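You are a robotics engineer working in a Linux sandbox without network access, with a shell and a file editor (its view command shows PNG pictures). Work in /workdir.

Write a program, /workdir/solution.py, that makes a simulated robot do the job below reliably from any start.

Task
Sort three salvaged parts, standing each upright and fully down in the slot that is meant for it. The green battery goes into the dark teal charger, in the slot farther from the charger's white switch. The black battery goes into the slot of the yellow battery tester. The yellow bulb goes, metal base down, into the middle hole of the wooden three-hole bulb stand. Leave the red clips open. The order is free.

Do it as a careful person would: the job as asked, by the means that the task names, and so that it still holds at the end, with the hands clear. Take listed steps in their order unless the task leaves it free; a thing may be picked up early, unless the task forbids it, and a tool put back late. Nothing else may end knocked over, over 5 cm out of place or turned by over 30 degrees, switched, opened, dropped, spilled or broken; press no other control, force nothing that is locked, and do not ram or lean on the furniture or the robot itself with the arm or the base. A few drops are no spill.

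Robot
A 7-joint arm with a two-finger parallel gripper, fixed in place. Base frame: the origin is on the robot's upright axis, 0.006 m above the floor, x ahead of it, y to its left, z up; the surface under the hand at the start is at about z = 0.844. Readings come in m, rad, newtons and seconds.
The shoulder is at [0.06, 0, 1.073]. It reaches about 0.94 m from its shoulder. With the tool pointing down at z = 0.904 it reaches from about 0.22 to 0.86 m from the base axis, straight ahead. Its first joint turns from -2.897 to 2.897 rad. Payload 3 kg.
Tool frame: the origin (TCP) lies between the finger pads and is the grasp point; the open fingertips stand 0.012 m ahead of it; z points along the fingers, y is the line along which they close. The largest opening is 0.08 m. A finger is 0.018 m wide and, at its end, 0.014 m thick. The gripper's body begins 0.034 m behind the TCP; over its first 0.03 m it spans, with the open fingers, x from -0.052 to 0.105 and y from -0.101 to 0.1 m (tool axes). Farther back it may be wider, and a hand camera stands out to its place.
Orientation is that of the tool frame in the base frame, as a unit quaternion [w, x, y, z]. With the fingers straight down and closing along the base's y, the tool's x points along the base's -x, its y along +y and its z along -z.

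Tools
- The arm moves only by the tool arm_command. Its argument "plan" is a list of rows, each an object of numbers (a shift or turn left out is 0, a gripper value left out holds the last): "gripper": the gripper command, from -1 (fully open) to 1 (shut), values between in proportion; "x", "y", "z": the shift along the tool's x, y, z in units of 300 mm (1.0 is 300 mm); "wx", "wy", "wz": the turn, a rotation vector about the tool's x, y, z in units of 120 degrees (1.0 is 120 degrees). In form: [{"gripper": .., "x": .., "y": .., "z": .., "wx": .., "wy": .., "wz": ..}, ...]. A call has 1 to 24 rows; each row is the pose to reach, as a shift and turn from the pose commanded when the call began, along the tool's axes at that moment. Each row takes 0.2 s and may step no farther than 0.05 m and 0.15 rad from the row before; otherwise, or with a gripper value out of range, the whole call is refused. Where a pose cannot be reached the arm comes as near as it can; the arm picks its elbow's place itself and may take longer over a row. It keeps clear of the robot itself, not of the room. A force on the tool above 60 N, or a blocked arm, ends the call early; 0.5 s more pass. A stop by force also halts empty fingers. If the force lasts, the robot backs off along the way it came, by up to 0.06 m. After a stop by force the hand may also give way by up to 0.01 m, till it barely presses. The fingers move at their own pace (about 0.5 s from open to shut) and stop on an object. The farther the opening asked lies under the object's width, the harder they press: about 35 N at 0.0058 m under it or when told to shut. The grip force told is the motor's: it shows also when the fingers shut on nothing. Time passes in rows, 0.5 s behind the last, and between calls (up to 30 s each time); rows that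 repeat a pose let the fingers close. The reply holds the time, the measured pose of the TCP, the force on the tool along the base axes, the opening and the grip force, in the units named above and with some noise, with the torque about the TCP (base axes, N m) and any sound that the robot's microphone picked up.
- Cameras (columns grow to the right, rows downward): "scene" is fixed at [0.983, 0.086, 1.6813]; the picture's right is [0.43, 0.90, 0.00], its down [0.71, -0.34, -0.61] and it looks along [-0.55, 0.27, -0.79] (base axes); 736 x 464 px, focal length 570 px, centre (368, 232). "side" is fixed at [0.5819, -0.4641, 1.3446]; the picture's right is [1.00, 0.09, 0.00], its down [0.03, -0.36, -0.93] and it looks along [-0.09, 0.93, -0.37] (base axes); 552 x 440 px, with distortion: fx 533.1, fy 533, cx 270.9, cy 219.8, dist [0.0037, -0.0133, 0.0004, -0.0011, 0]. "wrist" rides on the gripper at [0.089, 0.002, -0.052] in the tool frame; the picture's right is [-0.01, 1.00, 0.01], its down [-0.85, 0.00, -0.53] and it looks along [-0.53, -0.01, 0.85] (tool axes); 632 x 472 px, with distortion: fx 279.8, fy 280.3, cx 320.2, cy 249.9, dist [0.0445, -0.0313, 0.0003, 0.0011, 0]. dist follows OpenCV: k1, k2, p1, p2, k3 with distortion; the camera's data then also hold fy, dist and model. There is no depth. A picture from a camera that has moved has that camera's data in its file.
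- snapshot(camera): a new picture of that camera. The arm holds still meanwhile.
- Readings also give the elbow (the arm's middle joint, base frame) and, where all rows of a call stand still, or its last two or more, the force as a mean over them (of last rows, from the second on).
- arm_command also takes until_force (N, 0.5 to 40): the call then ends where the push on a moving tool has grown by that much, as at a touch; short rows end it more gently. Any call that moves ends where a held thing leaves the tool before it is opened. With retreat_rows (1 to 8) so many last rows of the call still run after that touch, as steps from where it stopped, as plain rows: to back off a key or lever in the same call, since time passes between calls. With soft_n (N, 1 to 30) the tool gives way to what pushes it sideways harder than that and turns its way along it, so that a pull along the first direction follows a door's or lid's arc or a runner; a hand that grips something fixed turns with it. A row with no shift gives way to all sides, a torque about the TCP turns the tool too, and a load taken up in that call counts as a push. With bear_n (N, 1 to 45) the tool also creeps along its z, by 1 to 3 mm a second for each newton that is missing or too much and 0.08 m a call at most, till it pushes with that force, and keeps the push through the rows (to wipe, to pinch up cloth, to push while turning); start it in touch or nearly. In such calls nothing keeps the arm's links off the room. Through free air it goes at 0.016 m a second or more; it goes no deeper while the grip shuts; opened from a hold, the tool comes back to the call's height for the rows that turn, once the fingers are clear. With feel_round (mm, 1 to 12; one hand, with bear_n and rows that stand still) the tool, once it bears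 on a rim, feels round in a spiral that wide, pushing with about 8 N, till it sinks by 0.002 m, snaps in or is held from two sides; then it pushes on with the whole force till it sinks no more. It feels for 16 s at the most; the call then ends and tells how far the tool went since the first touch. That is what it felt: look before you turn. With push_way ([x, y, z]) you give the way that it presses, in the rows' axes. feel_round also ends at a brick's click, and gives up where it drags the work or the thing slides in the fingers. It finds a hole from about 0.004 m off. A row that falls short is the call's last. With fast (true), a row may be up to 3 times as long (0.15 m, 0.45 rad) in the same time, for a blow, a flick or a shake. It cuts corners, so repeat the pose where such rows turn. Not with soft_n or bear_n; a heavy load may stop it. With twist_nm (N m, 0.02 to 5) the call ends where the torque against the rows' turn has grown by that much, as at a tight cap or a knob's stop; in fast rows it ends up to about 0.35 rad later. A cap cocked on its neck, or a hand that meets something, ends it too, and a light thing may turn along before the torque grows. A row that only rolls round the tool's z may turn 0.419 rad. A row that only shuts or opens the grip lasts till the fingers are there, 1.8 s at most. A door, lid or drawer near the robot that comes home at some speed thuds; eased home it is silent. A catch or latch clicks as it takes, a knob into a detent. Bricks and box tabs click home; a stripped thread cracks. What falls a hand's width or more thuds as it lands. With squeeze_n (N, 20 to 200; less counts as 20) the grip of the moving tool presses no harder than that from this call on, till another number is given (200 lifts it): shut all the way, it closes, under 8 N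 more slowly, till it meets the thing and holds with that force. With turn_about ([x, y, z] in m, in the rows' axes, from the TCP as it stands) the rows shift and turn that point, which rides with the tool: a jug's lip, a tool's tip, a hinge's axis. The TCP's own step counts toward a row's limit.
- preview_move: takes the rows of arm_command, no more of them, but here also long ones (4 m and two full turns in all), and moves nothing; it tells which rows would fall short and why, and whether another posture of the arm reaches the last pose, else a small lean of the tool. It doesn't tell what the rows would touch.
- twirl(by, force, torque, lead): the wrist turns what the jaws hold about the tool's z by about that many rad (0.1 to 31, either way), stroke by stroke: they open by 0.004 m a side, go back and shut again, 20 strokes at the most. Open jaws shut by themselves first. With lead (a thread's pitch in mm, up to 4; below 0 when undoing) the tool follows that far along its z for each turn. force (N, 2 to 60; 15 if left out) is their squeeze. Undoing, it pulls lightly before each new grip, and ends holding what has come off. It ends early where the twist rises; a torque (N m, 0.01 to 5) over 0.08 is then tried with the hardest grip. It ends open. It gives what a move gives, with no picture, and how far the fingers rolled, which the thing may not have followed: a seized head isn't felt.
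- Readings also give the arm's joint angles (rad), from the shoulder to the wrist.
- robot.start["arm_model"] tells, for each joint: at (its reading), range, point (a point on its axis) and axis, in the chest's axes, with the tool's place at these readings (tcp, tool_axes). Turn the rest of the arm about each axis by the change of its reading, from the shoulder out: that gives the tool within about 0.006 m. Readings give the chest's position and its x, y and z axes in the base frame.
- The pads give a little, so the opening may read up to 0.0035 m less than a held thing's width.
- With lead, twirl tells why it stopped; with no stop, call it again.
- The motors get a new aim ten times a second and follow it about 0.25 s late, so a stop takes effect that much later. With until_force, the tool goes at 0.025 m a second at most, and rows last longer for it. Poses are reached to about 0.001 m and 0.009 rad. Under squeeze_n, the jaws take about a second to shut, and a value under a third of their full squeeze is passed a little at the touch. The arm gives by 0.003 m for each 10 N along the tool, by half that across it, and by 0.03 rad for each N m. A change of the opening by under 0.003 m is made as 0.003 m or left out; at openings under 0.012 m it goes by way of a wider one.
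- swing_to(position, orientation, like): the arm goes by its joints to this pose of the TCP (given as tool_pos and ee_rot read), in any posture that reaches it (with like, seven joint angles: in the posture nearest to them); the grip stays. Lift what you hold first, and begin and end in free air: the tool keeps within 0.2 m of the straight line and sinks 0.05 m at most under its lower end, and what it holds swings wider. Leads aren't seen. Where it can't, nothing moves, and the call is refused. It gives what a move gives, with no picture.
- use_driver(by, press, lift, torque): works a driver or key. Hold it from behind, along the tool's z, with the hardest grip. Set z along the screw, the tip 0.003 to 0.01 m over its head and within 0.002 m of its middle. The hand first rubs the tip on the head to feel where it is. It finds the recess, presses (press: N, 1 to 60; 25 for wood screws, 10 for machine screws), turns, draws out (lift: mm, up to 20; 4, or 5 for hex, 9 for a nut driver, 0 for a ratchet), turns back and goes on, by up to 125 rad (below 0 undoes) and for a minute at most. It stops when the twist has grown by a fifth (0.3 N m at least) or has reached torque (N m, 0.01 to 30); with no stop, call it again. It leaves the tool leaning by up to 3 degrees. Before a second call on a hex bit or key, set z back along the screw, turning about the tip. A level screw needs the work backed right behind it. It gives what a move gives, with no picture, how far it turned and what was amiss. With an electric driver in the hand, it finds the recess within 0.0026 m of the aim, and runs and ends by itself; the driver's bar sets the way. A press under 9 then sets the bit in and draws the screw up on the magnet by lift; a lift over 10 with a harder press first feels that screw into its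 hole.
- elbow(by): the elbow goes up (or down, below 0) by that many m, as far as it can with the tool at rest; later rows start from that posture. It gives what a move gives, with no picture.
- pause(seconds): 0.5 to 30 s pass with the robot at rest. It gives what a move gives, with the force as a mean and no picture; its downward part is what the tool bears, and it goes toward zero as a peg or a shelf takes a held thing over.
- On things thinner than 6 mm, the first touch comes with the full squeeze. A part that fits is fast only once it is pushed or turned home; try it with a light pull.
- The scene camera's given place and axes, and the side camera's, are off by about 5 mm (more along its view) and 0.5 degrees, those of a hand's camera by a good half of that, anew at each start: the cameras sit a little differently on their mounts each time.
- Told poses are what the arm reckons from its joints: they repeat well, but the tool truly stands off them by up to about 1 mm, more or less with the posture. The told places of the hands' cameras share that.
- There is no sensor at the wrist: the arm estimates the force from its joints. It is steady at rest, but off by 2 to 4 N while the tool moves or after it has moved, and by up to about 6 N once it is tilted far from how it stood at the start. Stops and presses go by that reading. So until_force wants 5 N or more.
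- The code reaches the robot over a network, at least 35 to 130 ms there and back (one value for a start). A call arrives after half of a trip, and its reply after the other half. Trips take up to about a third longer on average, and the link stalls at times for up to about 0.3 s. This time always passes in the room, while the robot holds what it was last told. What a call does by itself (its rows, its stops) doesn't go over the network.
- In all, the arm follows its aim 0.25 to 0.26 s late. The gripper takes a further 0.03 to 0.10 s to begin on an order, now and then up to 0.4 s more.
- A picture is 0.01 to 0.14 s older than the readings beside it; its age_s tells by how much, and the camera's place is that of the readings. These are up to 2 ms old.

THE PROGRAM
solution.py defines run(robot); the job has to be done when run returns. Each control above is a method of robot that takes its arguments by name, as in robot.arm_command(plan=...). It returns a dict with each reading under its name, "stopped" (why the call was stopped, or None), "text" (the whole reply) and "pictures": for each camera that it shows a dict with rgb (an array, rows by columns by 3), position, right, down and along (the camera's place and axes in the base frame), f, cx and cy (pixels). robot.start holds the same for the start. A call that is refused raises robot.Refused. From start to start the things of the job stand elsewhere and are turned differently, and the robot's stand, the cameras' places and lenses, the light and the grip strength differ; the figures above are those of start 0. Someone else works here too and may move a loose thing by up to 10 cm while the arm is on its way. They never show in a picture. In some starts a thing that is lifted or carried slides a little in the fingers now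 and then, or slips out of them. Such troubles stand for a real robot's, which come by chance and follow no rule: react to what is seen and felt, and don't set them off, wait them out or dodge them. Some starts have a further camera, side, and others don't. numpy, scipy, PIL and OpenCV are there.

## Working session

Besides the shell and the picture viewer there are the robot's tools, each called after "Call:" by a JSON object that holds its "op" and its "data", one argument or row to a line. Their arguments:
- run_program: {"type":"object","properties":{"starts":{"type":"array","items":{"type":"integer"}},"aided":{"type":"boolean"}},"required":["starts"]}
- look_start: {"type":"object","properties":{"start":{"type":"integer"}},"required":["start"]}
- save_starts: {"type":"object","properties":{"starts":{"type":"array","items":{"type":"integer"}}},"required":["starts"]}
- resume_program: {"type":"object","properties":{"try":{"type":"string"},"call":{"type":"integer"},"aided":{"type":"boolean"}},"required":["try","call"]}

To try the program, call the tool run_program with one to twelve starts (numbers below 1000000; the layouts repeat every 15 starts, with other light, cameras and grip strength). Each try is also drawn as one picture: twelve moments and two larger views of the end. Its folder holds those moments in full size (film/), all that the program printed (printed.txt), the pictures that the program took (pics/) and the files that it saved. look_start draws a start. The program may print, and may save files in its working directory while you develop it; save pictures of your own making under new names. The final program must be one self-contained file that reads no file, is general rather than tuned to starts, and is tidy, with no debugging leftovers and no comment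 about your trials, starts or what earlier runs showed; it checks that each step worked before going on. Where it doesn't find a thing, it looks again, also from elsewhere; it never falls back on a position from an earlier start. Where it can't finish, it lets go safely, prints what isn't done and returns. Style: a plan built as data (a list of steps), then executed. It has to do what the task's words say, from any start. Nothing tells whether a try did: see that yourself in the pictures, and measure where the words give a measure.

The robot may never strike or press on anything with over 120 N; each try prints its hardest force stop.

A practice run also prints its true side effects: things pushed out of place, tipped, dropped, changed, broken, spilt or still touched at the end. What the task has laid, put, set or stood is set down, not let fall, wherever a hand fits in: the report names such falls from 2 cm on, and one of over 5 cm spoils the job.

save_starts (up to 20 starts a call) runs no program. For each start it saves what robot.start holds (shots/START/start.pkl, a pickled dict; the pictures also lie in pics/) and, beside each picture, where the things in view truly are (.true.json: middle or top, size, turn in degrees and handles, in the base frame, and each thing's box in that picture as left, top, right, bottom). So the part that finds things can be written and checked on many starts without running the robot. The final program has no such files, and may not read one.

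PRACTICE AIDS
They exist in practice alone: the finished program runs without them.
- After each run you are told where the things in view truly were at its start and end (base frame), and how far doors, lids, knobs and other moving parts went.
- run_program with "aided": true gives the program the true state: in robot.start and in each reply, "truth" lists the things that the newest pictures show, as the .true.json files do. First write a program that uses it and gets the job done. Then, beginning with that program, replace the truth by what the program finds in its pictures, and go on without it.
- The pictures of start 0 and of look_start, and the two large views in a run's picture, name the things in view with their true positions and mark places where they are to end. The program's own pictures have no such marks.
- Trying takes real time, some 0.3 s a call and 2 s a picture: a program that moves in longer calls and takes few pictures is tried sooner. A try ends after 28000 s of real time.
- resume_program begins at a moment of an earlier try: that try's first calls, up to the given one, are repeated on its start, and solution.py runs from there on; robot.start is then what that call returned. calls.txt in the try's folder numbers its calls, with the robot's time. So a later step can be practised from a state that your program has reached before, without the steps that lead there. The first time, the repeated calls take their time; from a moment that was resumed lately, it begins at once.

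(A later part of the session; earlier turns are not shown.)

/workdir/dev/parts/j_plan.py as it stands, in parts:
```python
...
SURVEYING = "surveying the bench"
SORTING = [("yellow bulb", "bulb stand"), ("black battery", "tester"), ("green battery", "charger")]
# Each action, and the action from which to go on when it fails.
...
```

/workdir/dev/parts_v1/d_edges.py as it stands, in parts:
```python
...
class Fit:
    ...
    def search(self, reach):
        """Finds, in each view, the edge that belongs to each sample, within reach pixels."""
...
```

```bash
cd /workdir/dev; n=$(grep -n "STEP grasp ('green" ../runs/030_start1001/notes.txt | head -1 | cut -d: -f1); tail -n +$n ../runs/030_start1001/notes.txt | grep -v -E "travel|look|charger [12]|STEP (find_holder|choose|clear)|tray" | sed "s/('green battery', 'charger')//; s/green battery/gb/; s/array//g" | cut -c1-150 | head -90
```

```text
[154] STEP grasp 
[157] measure gb 1 [0.543 0.126 0.889] moved [ 0.5 -0.5  2. ] support 0.82 
[159] measure gb 1 [0.543 0.126 0.887] moved [-0.   0.4  0.2] support 0.67 
[160] STEP lift 
[162] in hand [1.3 0.2 2.7] [0.1 0.7] support 0.64
[162] in hand [-1.9  0.3 14.5] [ 0.  -0.7] support 0.83
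[162] TROUBLE it slid in the fingers
[171] STEP find_part 
[178] candidates gb 2 [(1.29, ([0.542, 0.126, 0.886]))]
[178] measure gb 2 [0.542 0.126 0.887] moved [-1.1 -0.2 -1.1] support 0.86 
[178] colour gb [ 3.946 -0.424  0.145] 0.81 0.4
[178] measure gb 2 [0.542 0.126 0.887] moved [ 0.2 -0.6  0.9] support 0.86 
[178] colour gb [ 3.946 -0.424  0.145] 0.81 0.4
[178] STEP stand_up 
[178] grip [16.  0.  0.] 0.45 pick yaw -41
[178] STEP grasp 
[181] measure gb 1 [0.543 0.125 0.889] moved [ 0.9 -0.7  2.2] support 0.83 
[183] measure gb 1 [0.543 0.126 0.887] moved [0.3 0.3 0.3] support 0.70 
[184] STEP lift 
[186] in hand [ 3.   0.1 -4.9] [ 0.  -0.1] support 0.77
[186] in hand [ 3.3  0.1 -5. ] [ 0.  -0.9] support 0.81
[187] TROUBLE it slipped out of the fingers
[194] STEP find_part 
[201] candidates gb 2 [(1.3, ([0.549, 0.109, 0.851])), (1.29, ([0.593, 0.126, 0.849])), (0.88, ([0.542, 0.098, 0.852]))]
[201] measure gb 2 [0.53  0.135 0.887] moved [2.1 1.7 0.3] support 0.39 
[201] measure gb 2 [0.549 0.109 0.851] moved [-0.1 -0.4  0.4] support 0.81 [-0.942 -0.335  0.004]
[201] colour gb [ 4.304 -0.473  0.181] 0.02 0.55
[201] measure gb 2 [0.593 0.125 0.852] moved [-0.2 -1.4  2.3] support 0.78 [0.939 0.343 0.02 ]
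[201] colour gb [ 4.294 -0.476  0.181] 0.56 0.53
[201] measure gb 2 [0.542 0.098 0.852] moved [-0.4 -0.5 -0.5] support 0.40 [-0.849 -0.529  0.009]
[201] STEP stand_up 
[215] lay open LowGrip(along=-0.033, aside=0, yaw=0, skew=0, pitch=0.25, opening=0.023) 0.8 [0.427 0.106 0.849]
[219] measure gb 1 [0.549 0.11  0.851] moved [-0.   1.2 -0.5] support 0.64 [-0.94  -0.34  -0.014]
[225] TROUBLE it slipped out of the fingers
[234] STEP find_part 
[240] candidates gb 2 [(1.07, ([0.605, 0.158, 0.846])), (0.78, ([0.568, 0.151, 0.847])), (0.78, ([0.602, 0.17 , 0.85 ]))]
[240] measure gb 2 [0.593 0.133 0.856] moved [-0.1  8.1  4.4] support 0.19 [-0.936 -0.351 -0.002]
[240] measure gb 2 [0.606 0.16  0.851] moved [1.  2.4 4.9] support 0.73 [ 0.99   0.141 -0.   ]
[240] colour gb [ 4.177 -0.456  0.124] 0.33 0.39
[240] measure gb 2 [0.571 0.152 0.852] moved [3.9 0.4 5.2] support 0.44 [-0.999 -0.046  0.023]
[240] measure gb 2 [0.601 0.172 0.845] moved [-1.2  2.2 -5. ] support 0.35 [ 0.857  0.516 -0.006]
[240] STEP stand_up 
[254] lay open LowGrip(along=-0.017, aside=0, yaw=3.141592653589793, skew=0, pitch=0, opening=0.023) 0.81 [0.397 0.186 0.849]
[258] measure gb 1 [0.606 0.161 0.853] moved [-0.4  0.8  1.7] support 0.72 [0.988 0.153 0.005]
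[267] in hand [-18.1   0.2   5.4] [0.1 0.5] support 0.95
[268] TROUBLE it slipped out of the fingers
[279] STEP find_part 
[284] candidates gb 2 [(1.24, ([0.396, 0.186, 0.85 ])), (0.72, ([0.384, 0.219, 0.851])), (0.13, ([0.398, 0.199, 0.888]))]
[284] measure gb 2 [0.39  0.199 0.847] moved [ 0.2 -3.9 -4.2] support 0.40 [ 0.983  0.181 -0.021]
[284] measure gb 2 [0.397 0.185 0.849] moved [ 0.3 -1.1 -1. ] support 0.85 [ 0.369 -0.929  0.02 ]
[284] colour gb [ 4.662 -0.238  0.157] 0.35 0.31
[284] measure gb 2 [0.383 0.218 0.848] moved [-0.7 -1.1 -2.3] support 0.80 [-0.368  0.929 -0.019]
[284] colour gb [ 4.726 -0.202  0.122] -0.37 -0.32
[284] measure gb 2 [0.398 0.199 0.887] moved [-0.1 -0.  -0.1] support 0.33 
[284] STEP stand_up 
[298] turn up [0.448 0.126 0.884] [0.43, 0.43, 0.42, 0.38, 0.41, 0.43, 0.43, 0.43] [ 0.778  0.386 -0.015  2.32  -0.981  1.519 -0.377]
[302] measure gb 1 [0.396 0.186 0.847] moved [-0.5  0.9 -1.6] support 0.82 [ 0.364 -0.931  0.014]
[308] in hand [-0.3 -0.   7. ] [-0.  -1.3] support 0.86
[313] in hand [-2.3  0.1  8.2] [ 0.  -0.5] support 0.81
[323] candidates gb 2 [(0.12, ([0.447, 0.126, 0.882]))]
[323] measure gb 2 [0.447 0.126 0.883] moved [-0.3  0.2  1.3] support 0.79 
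[323] colour gb [ 4.15  -0.083  0.277] 0.57 0.17
[323] measure gb 2 [0.447 0.126 0.883] moved [0.2 0.7 0.9] support 0.77 
[323] colour gb [ 4.15  -0.083  0.277] 0.57 0.17
[323] candidates gb 1 [(0.12, ([0.447, 0.126, 0.882]))]
[329] candidates gb 2 [(0.17, ([0.447, 0.125, 0.883]))]
[329] measure gb 2 [0.447 0.126 0.884] moved [0.  0.4 1.2] support 0.71 
[329] colour gb [ 4.234 -0.137  0.301] 0.62 0.18
[329] measure gb 2 [0.447 0.126 0.884] moved [0.1 0.4 0.4] support 0.71 
[329] colour gb [ 4.234 -0.137  0.301] 0.62 0.18
[329] candidates gb 1 [(0.17, ([0.447, 0.125, 0.883]))]
[340] candidates gb 5 [(1.53, ([0.448, 0.126, 0.883]))]
[346] candidates gb 2 [(0.12, ([0.447, 0.126, 0.882]))]
[346] measure gb 2 [0.447 0.126 0.883] moved [-0.5  0.4  0.3] support 0.80 
[346] colour gb [ 4.143 -0.084  0.283] 0.52 0.17
[346] measure gb 2 [0.447 0.126 0.883] moved [0.  0.6 0.7] support 0.80 
[346] colour gb [ 4.142 -0.084  0.283] 0.52 0.17
[346] candidates gb 1 [(0.12, ([0.447, 0.126, 0.882]))]
[352] candidates gb 2 [(0.19, ([0.447, 0.125, 0.883]))]
[352] measure gb 2 [0.447 0.126 0.884] moved [-0.1  0.3  1.3] support 0.58 
[352] colour gb [ 4.161 -0.156  0.321] 0.6 0.19
[352] measure gb 2 [0.447 0.126 0.884] moved [0.2 1.  1.1] support 0.58 
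[352] colour gb [ 4.161 -0.156  0.32 ] 0.6 0.19
[352] candidates gb 1 [(0.19, ([0.447, 0.125, 0.883]))]
[363] candidates gb 5 [(1.73, ([0.448, 0.126, 0.883]))]
[369] candidates gb 2 [(0.12, ([0.447, 0.125, 0.883]))]
[369] measure gb 2 [0.448 0.126 0.883] moved [ 0.  -0.2  0.2] support 0.77 
[369] colour gb [ 4.197 -0.087  0.273] 0.53 0.16
[369] measure gb 2 [0.448 0.126 0.883] moved [0.4 0.7 0.9] support 0.79 
[369] colour gb [ 4.197 -0.087  0.273] 0.53 0.16
```

```bash
cd /workdir/dev; cat fo.py | head -20; python3 fo.py 260 5 030_start1001:178,284,323,329; cat ../runs/0[23]*/notes.txt | grep "\] colour" | python3 -c "
import sys,re,numpy as np
v={}
for l in sys.stdin:
    m=re.search(r'colour (\w+) battery \[(.*?)\] (\S+) (\S+)',l)
    if m: v.setdefault(m.group(1),[]).append([*map(float,m.group(2).split()),float(m.group(3)),float(m.group(4))])
for k,x in v.items():
    x=np.array(x); print(k,len(x)); 
    for c in (1,4): print(np.percentile(x[:,c],[0,1,3,10,50,90,97,99,100]).round(2))
"
```

```text
"""fo.py size cols run:call[,call] ... : overlays of the fits noted at those calls"""
from data import *
size,cols=int(sys.argv[1]),int(sys.argv[2]); ims=[]
for a in sys.argv[3:]:
    run,calls=a.split(':'); L=pickle.load(open(f'/workdir/runs/{run}/log.pkl','rb')); F=pickle.load(open(f'/workdir/runs/{run}/fits.pkl','rb'))
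    for i,name,k,u,ok in F:
        if str(i) not in calls.split(','): continue
        rgb=cv2.imdecode(L[k][2]['pictures']['wrist']['rgb'],1)
        c=((u.max(0)+u.min(0))/2).round(); n=int((np.ptp(u,axis=0).max()+40)//2*2); s=size/n
        im=cv2.resize(cv2.getRectSubPix(rgb,(n,n),tuple(c-.5))[...,::-1],(size,size),interpolation=cv2.INTER_CUBIC)
        for p,o in zip(u,ok): cv2.circle(im,tuple((((p-c+n/2+.5)*s-.5)*16).astype(int)),24,(0,255,0) if o else (0,0,255),-1,cv2.LINE_AA,4)
        cv2.putText(im,f'{run[4:]} {i}/{k}',(2,14),0,.5,(255,255,0),1); ims.append(im)
mont(ims,cols,'m1.png')
black 159
[-0.47 -0.42 -0.16 -0.02  0.    0.08  0.23  0.26  0.29]
[-0.24 -0.18 -0.16 -0.02  0.02  0.06  0.12  0.34  0.42]
green 261
[-0.71 -0.69 -0.65 -0.57 -0.46 -0.16 -0.08 -0.07 -0.07]
[-0.44 -0.34  0.16  0.18  0.34  0.47  0.53  0.58  0.58]
```

View /workdir/dev/m1.png

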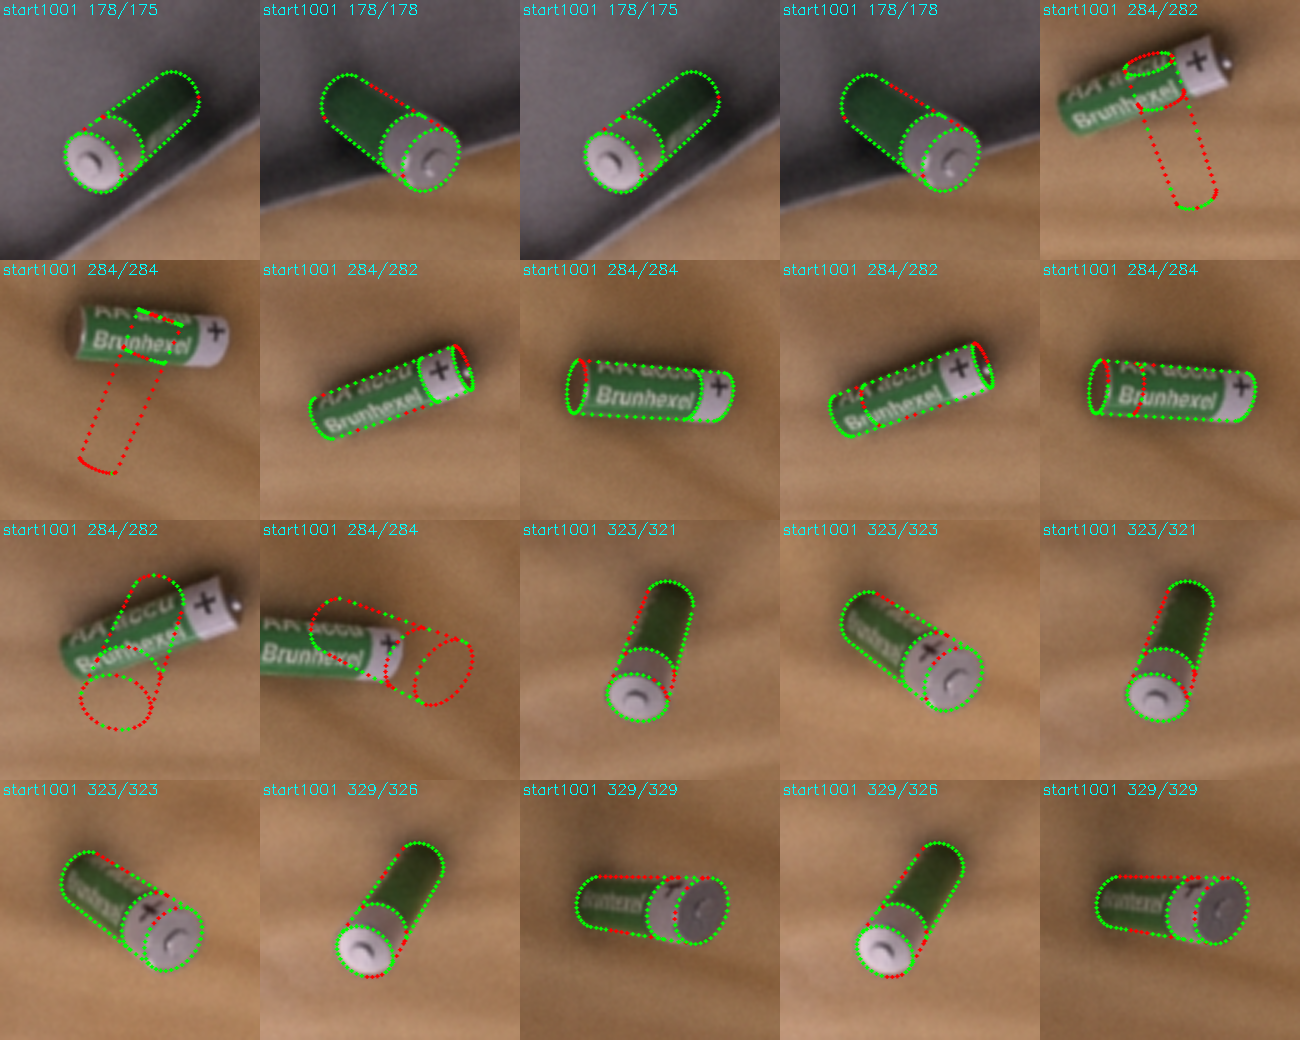

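```bash
cd /workdir/dev; wc -l parts/*; cat parts/f_find.py
```

```text
  125 parts/a_head.py
  191 parts/b_arm.py
   42 parts/c_view.py
  197 parts/d_edges.py
  108 parts/e_shapes.py
  284 parts/f_find.py
   87 parts/g_bench.py
  148 parts/h_mover.py
  483 parts/i_worker.py
   68 parts/j_plan.py
   69 parts/z_log.py
 1802 total
# ---------------------------------------------------------------- finding things roughly

WOOD = (190, 145, 85)
# What a box-like thing looks like from above: patches (left, right, front, back in mm; colour),
# the first of which holds the rest.
CHARGER_TOP = [(-28, 118, -68, 28, (48, 66, 73)), (-15, 61, -58, -34, (140, 150, 130)),
               (86, 104, -22, 6, (195, 193, 185)), (-8, 8, -8, 8, (32, 40, 44)), (32, 48, -8, 8, (32, 40, 44))]
TESTER_TOP = [(-41, 41, -94, 22, (190, 140, 35)), (-31, 31, -53, -27, (150, 158, 132)),
              (-25, 25, -46, -34, (115, 122, 104)), (-15, 15, -85, -67, (72, 68, 62)), (-12, 12, -12, 14, (48, 42, 36))]
RED_BOX_TOP = [(-62, 62, -54, 54, (160, 130, 90)), (-46, 46, -38, 38, (140, 28, 22))]
TRAY_TOP = [(-118, 118, -83, 83, (170, 132, 84)), (-100, 100, -65, 65, (108, 108, 104))]
# Heights over the table.
CHARGER_HEIGHT, TESTER_HEIGHT, STAND_HEIGHT = 0.034, 0.028, 0.012
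RED_BOX_HEIGHT, LAMP_HEIGHT, TRAY_HEIGHT = 0.06, 0.04, 0.02
Spot = namedtuple("Spot", "score pose")


def tones(rgb):
    """Lightness, redness and yellowness as logarithms, so that light and colour cast only add."""
    red, green, blue = np.moveaxis(np.log(np.maximum(rgb, 0) + np.float32(14)), -1, 0)
    return np.stack([(red + green) / 2, red - green, (red + green) / 2 - blue], axis=-1).astype(np.float32)


def greyness(tone):
    return ramp(np.hypot(tone[..., 1] - 0.03, tone[..., 2] - 0.08), 0.35, 0.2)


def tones_at(view, points):
    """The tones at a table of points, and whether the view shows each."""
    pixels = view.project(points)
    seen = view.shows(pixels, 1)
    if view.tool:
        seen[seen] = ~behind_hand(view.camera.p, points[seen], view.tool, view.opening)
    return tones(view.colours(pixels)), seen


def level_grid(centre, reach, cell, height):
    steps = np.arange(-round(reach / cell), round(reach / cell) + 1) * cell
    x, y = np.meshgrid(centre[0] + steps, centre[1] + steps)
    return np.stack([x, y, np.full(x.shape, height)], axis=-1)


def wood_tone(view, table):
    """The usual tone of the table top in this view."""
    plan, seen = tones_at(view, level_grid(view.camera.p, 1.2, 0.02, table))
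    plan = plan[seen & (plan[..., 2] > 0.3) & (plan[..., 1] > 0) & (plan[..., 1] < plan[..., 2])]
    return np.median(plan, axis=0) if len(plan) > 10 else tones(np.array(WOOD))


def best_apart(places, scores, spacing, axes=np.eye(3), count=8):
    """The best few of the places that lie apart from each other."""
    spots = []
    while len(spots) < count and scores.max(initial=0) > 0.1:
        best = np.argmax(scores)
        spots.append(Spot(scores[best], Pose(places[best], axes)))
        scores = scores * (apart(places, places[best]) >= spacing)
    return spots


def best_spots(places, score, *how):
    scores = [score(places[k:k + 4000, None]) for k in range(0, len(places), 4000)]
    return best_apart(places, np.concatenate([np.zeros(0)] + scores), *how)


def spot_top(patches, height, view, table, centre, reach):
    """Where the top of a box-like thing matches the view best."""
    cell = 0.004 if reach > 0.3 else 0.002
    left, right, front, back = patches[0][:4]
    paint = np.zeros((back - front, right - left, 3), np.float32)
    for x0, x1, y0, y1, colour in patches:
        paint[y0 - front:y1 - front, x0 - left:x1 - left] = colour
    size = round((right - left) / 1000 / cell), round((back - front) / 1000 / cell)
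    pattern = tones(cv2.resize(cv2.GaussianBlur(paint, (0, 0), 2), size, interpolation=cv2.INTER_AREA))
    pattern -= pattern.mean(axis=(0, 1))
    own_spread = 3 * np.mean(pattern ** 2)

    grid = level_grid(centre, reach + 0.12, cell, table + height)
    plan, seen = tones_at(view, grid)
    if seen.sum() < size[0] * size[1]:
        return []
    plan[~seen] = np.median(plan[seen], axis=0)
    plan = cv2.GaussianBlur(np.dstack([plan, seen.astype(np.float32)]), (0, 0), 0.002 / cell)
    hull = cv2.convexHull(np.argwhere(seen)[:, ::-1].astype(np.float32))[:, 0]

    def window_mean(image):
        return cv2.blur(image, size, anchor=(0, 0))[:image.shape[0] - size[1] + 1, :image.shape[1] - size[0] + 1]

    def squared(image):
        return np.einsum("ijk,ijk->ij", image, image)

    def match(yaw):
        axes = turn(UP * yaw)
        flat = axes[:2, :2]
        corner = flat @ (hull @ flat).min(axis=0)
        extent = np.maximum(np.ptp(hull @ flat, axis=0).astype(int), size)
        turned = cv2.warpAffine(plan, np.column_stack([flat, corner]), extent.tolist(),
                                flags=cv2.INTER_LINEAR | cv2.WARP_INVERSE_MAP)
        image, means = np.ascontiguousarray(turned[..., :3]), window_mean(turned)
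        spread = np.maximum(window_mean(squared(image)) - squared(means[..., :3]), 0.4 * own_spread)
        score = cv2.matchTemplate(image, pattern, cv2.TM_CCORR) / (size[0] * size[1])
        score = score / np.sqrt(own_spread * spread) * (means[..., 3] > 0.8)
        row, column = np.unravel_index(np.argmax(score), score.shape)
        origin = grid[0, 0, :2] + cell * (corner + flat @ [column - 0.5, row - 0.5]) - flat @ [left, front] / 1000
        return Spot(score[row, column], Pose(np.r_[origin, table + height], axes))

    best = Spot(0, Pose(centre, np.eye(3)))
    for turns in (np.arange(-180, 180, 8), np.arange(-4, 5)):
        best = max(map(match, bearing(best.pose.R[:, 0]) + np.radians(turns)), key=lambda spot: spot.score)
    return [Spot(ramp(best.score, 0.35, 0.85), best.pose)]


def spot_globes(yellow, height, view, table, centre, reach):
    """Round outlines of a bulb's size that are yellow, or else white or grey, inside."""
    wood = wood_tone(view, table)
    angles = np.arange(20)[:, None] * np.pi / 10

    def likeness(tone):
        if yellow:
            return ramp(tone[..., 2] - wood[2], 0.0, 0.2) * ramp(tone[..., 1] - 0.35 * tone[..., 2], 0.2, 0.05)
        return greyness(tone) * ramp(tone[..., 0] - wood[0], -0.8, -0.5)

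    def score(middle):
        ahead = unit(middle - view.camera.p)
        across = unit(np.cross(ahead, view.camera.R[:, 1]))
        around = GLOBE_RADIUS * (np.cos(angles) * across + np.sin(angles) * np.cross(ahead, across))
        inner, seen = tones_at(view, middle + 0.8 * around)
        core, outer = (tones(view.colours(view.project(middle + k * around))) for k in (0.35, 1.2))
        contrast = ramp(np.linalg.norm((inner - outer) * [0.5, 1, 1], axis=2), 0.05, 0.3)
        even = ramp(np.linalg.norm((inner - np.median(inner, axis=1)[:, None]) * [0.4, 1, 0.6], axis=2), 0.35, 0.15)
        return np.mean(contrast * even * likeness(inner) * seen, axis=1) * ramp(likeness(core).mean(axis=1), 0.2, 0.7)

    grid = level_grid(centre, reach, 0.004, table + height)
    tone, seen = tones_at(view, grid)
    return best_spots(grid[seen & (likeness(tone) > 0.2)], score, 0.04)


def slack_of(pose):
    """How far a part may be shifted and turned from a rough pose."""
    tilt = 0.1 * leaning(pose)
    return [0.008, 0.008, 0.003, tilt, tilt, 0] if upright(pose) else [0.003, 0.003, 0.005, 0.06, 0.06, 0]


def with_outline(part, spots, view):
    """Moves spots onto the part's outline in the view, and weighs them by how much of it is there."""
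    for spot in spots:
        fit = Fit(THINGS[part].edges, spot.pose, slack_of(spot.pose), [view])
        adjust([fit], (6, 2, 0))
        yield Spot(np.sqrt(spot.score) * ramp(fit.support(), 0.3, 0.8), fit.pose)


def spot_bulb(view, *where, fallen=False):
    """The yellow bulb, standing in the lamp's socket or in the stand; or else leaning there, or lying on the table."""
    stances = [(floor - BULB_FOOT, 0) for floor in (LAMP_HEIGHT, STAND_HEIGHT)]
    if fallen:
        stances = [(height - 0.003, BULB_LEAN) for height, _ in stances] + [(GLOBE_RADIUS, BULB_LIE)]
    spots = [Spot(spot.score, Pose(spot.pose.p, turn(tilt * heading(angle))))
             for height, tilt in stances for spot in spot_globes(True, height, view, *where)[:3 if fallen else None]
             for angle in np.linspace(0, 2 * np.pi, 1 + round(30 * np.sin(tilt)), endpoint=False)]
    return list(with_outline("yellow bulb", spots, view))


def spot_stand(*where):
    """The stand's middle hole lies halfway between the two pale bulbs in it."""
    spots = []
    for a, b in itertools.combinations(spot_globes(False, STAND_HEIGHT - BULB_FOOT, *where), 2):
        spacing = ramp(abs(apart(a.pose.p, b.pose.p) - 2 * HOLE_SPACING), 0.03, 0.012)
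        pose = Pose((a.pose.p + b.pose.p) / 2 + BULB_FOOT * UP, turn(UP * bearing(a.pose.p - b.pose.p)))
        spots.append(Spot(a.score * b.score * spacing, pose))
    return spots


def spot_battery(green, view, table, centre, reach, fallen=False):
    """Green, or else black, rods of a battery's size with a silver end."""
    wood = wood_tone(view, table)

    def depth_of_colour(tone):
        return -2.5 * tone[..., 1] if green else wood[0] - tone[..., 0]

    def likeness(tone):
        if green:
            return ramp(tone[..., 1], -0.03, -0.15) * ramp(tone[..., 2], -0.12, 0.0)
        mirrors_wood = 0.7 * greyness(tone - 0.7 * wood)
        colourless = ramp(tone[..., 1], -0.17, -0.08) * np.maximum(greyness(tone), mirrors_wood)
        return colourless * ramp(depth_of_colour(tone), 0.1, 0.5)

    def score(axis, origin):
        side = unit(np.cross(axis, view.camera.p - origin))
        front = origin + 0.006 * np.cross(side, axis)
        rows = front + np.linspace(BATTERY_FOOT + 0.004, BATTERY_CAP - 0.004, 6)[:, None] * axis
        across = np.array([tones(view.colours(view.project(rows + k * side)))
                           for k in (-0.0105, -0.005, -0.0025, 0.0, 0.0025, 0.005, 0.0105)])
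        depth = depth_of_colour(across)
        sleeve = np.minimum(depth[1:3].max(axis=0), depth[4:6].max(axis=0)) / 2 + depth[1:6].max(axis=0) / 2
        narrow = ramp(sleeve - np.maximum(depth[0], depth[6]), 0.05, 0.6).mean(axis=1)
        ends, seen = tones_at(view, front + np.array([[-0.002], [0.001], [0.004], [BATTERY_FOOT - 0.007]]) * axis)
        paler = ramp(np.median(sleeve, axis=1)[:, None] - depth_of_colour(ends), 0.05, 0.6)
        silver = np.mean(greyness(ends[:, :3]) * paler[:, :3], axis=1)
        return narrow * likeness(across[1:6].mean(axis=(0, 2))) * silver * (0.6 + 0.4 * paler[:, 3]) * seen.all(axis=1)

    grid = level_grid(centre, reach, 0.003 if reach > 0.3 else 0.002, table + (0.011 if fallen else 0.025))
    tone, shown = tones_at(view, grid)
    ridge = cv2.morphologyEx(depth_of_colour(tone).astype(np.float32), cv2.MORPH_TOPHAT, np.ones((11, 11)))
    middles = grid[ndimage.binary_dilation(shown & (likeness(tone) > 0.3) & (ridge > 0.25), iterations=2)]
    axes = [heading(angle) for angle in np.radians(np.arange(0, 360, 12))] if fallen else [UP]
    spots = [spot for axis in axes
             for spot in best_spots(middles + 0.02 * axis, partial(score, axis), 0.009, least_turn(UP, axis), 16)]
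    return list(with_outline("black battery", sorted(spots, key=lambda spot: -spot.score)[:30], view))


def tones_along(fit, low, high):
    """For each view, the tone of a part between two heights on its axis."""
    axis, seen = fit.pose.R[:, 2], []
    for view in fit.views:
        side = unit(np.cross(axis, view.camera.p - fit.pose.p))
        front = fit.pose.p + 0.006 * np.cross(side, axis) + np.linspace(low, high, 9)[:, None] * axis
        patch = front + np.linspace(-0.004, 0.004, 5)[:, None, None] * side
        seen.append(np.median(tones_at(view, patch)[0], axis=(0, 1)))
    return np.array(seen)


def has_colour(part, fit):
    """Tells a part from things of the same shape but of another colour, and a lying battery's cap from its foot."""
    if PARTS[part] is BULB:
        return tones_along(fit, -0.01, 0.01)[:, 2].min() > 0.4
    green = tones_along(fit, -0.036, -0.009)[:, 1].min() < -0.16
    lighter, redder, _ = np.mean(tones_along(fit, -0.003, 0.004) - tones_along(fit, -0.04, -0.033), axis=0)
    note("colour", part, tones_along(fit, -0.036, -0.009).min(0), round(lighter, 2), round(redder, 2))
    return green == (part == "green battery") and (upright(fit.pose) or (redder if green else lighter) > 0)


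# ---------------------------------------------------------------- the things, and how the parts are handled

# edges, body and spot tell what a thing is like; middle is where to look at, from that distance.
Thing = namedtuple("Thing", "edges body spot middle distance")
THINGS = {
    "charger": Thing(charger_edges, CHARGER_BODY, partial(spot_top, CHARGER_TOP, CHARGER_HEIGHT),
                     (0.03, -0.02, 0.01), 0.2),
    "tester": Thing(tester_edges, TESTER_BODY, partial(spot_top, TESTER_TOP, TESTER_HEIGHT), (0, -0.025, 0.01), 0.19),
    "bulb stand": Thing(stand_edges, STAND_BODY, spot_stand, (0, 0, 0.02), 0.25),
    "red box": Thing(None, RED_BOX_BODY, partial(spot_top, RED_BOX_TOP, RED_BOX_HEIGHT), (0, 0, 0), 0.25),
    "tray": Thing(tray_edges, NO_SPHERES, partial(spot_top, TRAY_TOP, TRAY_HEIGHT), (0, 0, 0), 0.22),
    "green battery": Thing(battery_edges, BATTERY_BODY, partial(spot_battery, True), (0, 0, -0.01), 0.17),
    "black battery": Thing(battery_edges, BATTERY_BODY, partial(spot_battery, False), (0, 0, -0.01), 0.17),
    "yellow bulb": Thing(bulb_edges, BULB_BODY, spot_bulb, (0, 0, 0), 0.19),
}

# A grip round a lying part: where along and beside its axis, the hand's yaw against that axis, how far the closing
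# fingers have to turn the part, the hand's pitch, and its opening.
LowGrip = namedtuple("LowGrip", "along aside yaw skew pitch opening")
Part = namedtuple("Part", [
    "foot", "top", "width",
    "opening", "squeeze",   # the fingers before and after they close on it
    "sunk",                 # how near its seat it must be to have passed the slot's rim
    "waist", "in_hand",     # the height on its axis by which it is held, and that point in the tool frame
    "play",                 # how loosely it sits there
    "slips",                # how it may have slid along its axis and turned about its x and y
    "stand_offs",           # shifts from the slot at which the camera sees both it and the slot
    "grips",                # the hand's pitch, its roll, and its yaw against the holder's back, in degrees
    "fetching", "turning",  # grips by which it is moved and stood up when it lies
])
BATTERY = Part(
    BATTERY_FOOT, BATTERY_NUB, width=0.014, opening=0.036, squeeze=200, sunk=0.018,
    waist=-0.005, in_hand=(0.002, 0, 0), play=(0.001, 0.0003, 0.004, 0.003, 0.04, 0),
    slips=[(slid / 1000, 0, turned) for slid in (0, 12, 16, 8, 20, 4, 24, 28, -4) for turned in (0, -0.06, 0.06)],
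    stand_offs=[(-0.055, 0, 0.05), (-0.03, 0.045, 0.05), (-0.03, -0.045, 0.05), (0, 0.06, 0.06), (0, -0.06, 0.06)],
    grips=[(pitch, 0, 0) for pitch in range(10, 47, 3)],
    fetching=[LowGrip(along, 0, yaw, skew, pitch, 0.023 + 0.026 * abs(skew))
              for along in (-0.017, -0.002, -0.033) for yaw in (0, np.pi)
              for skew in (0, -0.3, 0.3, -0.6, 0.6) for pitch in (0, 0.25, 0.5)]
    + [LowGrip(-0.017, aside, yaw, 0, pitch, 0.059)
       for aside in (0, -0.005, 0.005) for yaw in (-np.pi / 2, np.pi / 2) for pitch in (0, 0.25, 0.5)],
    turning=[LowGrip(-0.001, 0, 0, 0, pitch, 0.024) for pitch in (-0.31, -0.26)])
BULB = Part(
    BULB_FOOT, GLOBE_RADIUS, width=0.06, opening=0.08, squeeze=25, sunk=0.013,
    waist=0.0, in_hand=(0, 0, 0.003), play=(0.003, 0.003, 0.004, 0.06, 0.07, 0),
    slips=list(itertools.product((0, 0.005), (0, -0.1, 0.1, -0.2, 0.2, -0.3, 0.3), (0, -0.12, 0.12))),
    stand_offs=[(0, 0, 0.12)],
    grips=[(0, side * roll, -side * 90) for side in (1, -1) for roll in range(10, 38, 3)],
    fetching=[LowGrip(0, 0, yaw, 0, pitch, 0.076)
              for yaw in (0, -0.6, 0.6, np.pi, -2.5, 2.5) for pitch in (0, 0.3, 0.6)],
    turning=[LowGrip(0, 0, 0, 0, -0.4, 0.076)])
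PARTS = {"green battery": BATTERY, "black battery": BATTERY, "yellow bulb": BULB}
```

```bash
cd /workdir/dev; cat build.sh ed.py data.py; cat t_lean.py; ls; ls tests; cat tests/press.py
```

```text
cd /workdir/dev
if [ "$1" = final ]; then cat parts/[a-j]_*.py | grep -v '^ *note(' > ../solution.py; else cat parts/[a-j]_*.py parts/z_log.py $1 > ../solution.py; fi
python3 -c "import sys; sys.path.insert(0,'/workdir'); sys.dont_write_bytecode=True; import solution" && wc -l ../solution.py
def sub(f,*pairs):
    s=open(f'parts/{f}.py').read()
    for a,b in zip(pairs[::2],pairs[1::2]):
        assert a in s,(f,a); s=s.replace(a,b)
    open(f'parts/{f}.py','w').write(s)
def span(f,a,b,new):
    s=open(f'parts/{f}.py').read(); i=s.index(a); j=s.index(b,i) if b else len(s); open(f'parts/{f}.py','w').write(s[:i]+new+s[j:])
import pickle, cv2, numpy as np, sys
from mont import mont
np.set_printoptions(precision=2,suppress=True,linewidth=200)
def code(*names):
    return '\n'.join(open('/workdir/dev/parts/%s.py'%n).read() for n in names)
def load(run):
    """yields (call, camera, picture, last readings, truth)"""
    L=pickle.load(open(f'/workdir/runs/{run}/log.pkl','rb')); out=[]; last=None
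    for i,(n,kw,r) in enumerate(L):
        if 'tool_pos' in r: last=r
        for c,p in r.get('pictures',{}).items():
            p=dict(p); p['rgb']=cv2.imdecode(p['rgb'],1); out.append((i,c,p,last,r.get('truth')))
    return out
def toolpose(r):
    from scipy.spatial.transform import Rotation
    w,x,y,z=r['ee_rot']; return np.array(r['tool_pos']),Rotation.from_quat([x,y,z,w]).as_matrix()
def overlay(f,k,size=440,n=None):
    v,pts,nrm,found,trust=f.sights[k]; P=f.pose_in(v); u=v.project(pts@P.R.T+P.p)
    c=((u.max(0)+u.min(0))/2).round(); n=n or int((np.ptp(u,axis=0).max()+30)//2*2); s=size/n
    im=cv2.resize(cv2.getRectSubPix(v.rgb,(n,n),tuple(c-.5))[...,::-1],(size,size),interpolation=cv2.INTER_CUBIC)
    miss=(u*nrm).sum(1)-found
    for a,m,t in zip(u,miss,trust):
        cv2.circle(im,tuple((((a-c+n/2+.5)*s-.5)*16).astype(int)),22,(0,255,0) if abs(m)<1 and t>.1 else (0,0,255),-1,cv2.LINE_AA,4)
    return im
from data import *
import glob,re,time
def note(*a,FIT=None,**k): print(*a, FIT[1].pose.R[:,2] if FIT else '')
exec(code('a_head','b_arm','c_view','d_edges','e_shapes','f_find','g_bench'))
np.set_printoptions(precision=3)
run='026_start116'; t=open(f'/workdir/runs/{run}/notes.txt').read()
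mount=np.array(re.findall(r'mount \[(.*?)\]',t)[-1].split(),float)/1e3
V={}
for c,_,pic,last,truth in load(run):
    if c in(65,70): V[c]=View(pic,Pose(*toolpose(last)),last['gripper_width']); V[c].correct(mount)
b=Bench(); b.table=.841; b.calibrated=True; b.poses['bulb stand']=Pose(np.array([.608,-.086,.853]),turn(UP*bearing([.046,-.124])))
b.may_lie.add('yellow bulb'); t0=time.time()
f=b.locate('yellow bulb',list(V.values()),Pose(np.array([.608,-.086,.929]),np.eye(3))); print(time.time()-t0,f.pose)
ba.py
build.sh
data.py
dims.json
dims.py
ed.py
fo.py
head.py
lib.py
m1.png
m2.png
m3.png
mc.py
mk.py
mont.py
mv.py
o1
o2
off.py
old_e_find.py
ov.py
parts
parts_v1
pv.py
rd.py
sim.py
sm.py
sw.py
sw2.py
t1.py
t10.py
t11.py
t12.py
t13.py
t2.py
t3.py
t4.py
t5.py
t6.py
t7.py
t8.py
t9.py
t_lean.py
t_seat.py
tab.py
tab2.py
tc.py
tests
tl.py
x_aided.py
corner.py
drop.py
lean.py
press.py
topple.py

# practice only: pretends once that each part stands proud
_h, _done = Worker.height_over_seat, set()
def height_over_seat(self, part, holder):
    h = _h(self, part, holder)
    if part in _done: return h
    _done.add(part); return 0.004
Worker.height_over_seat = height_over_seat
```

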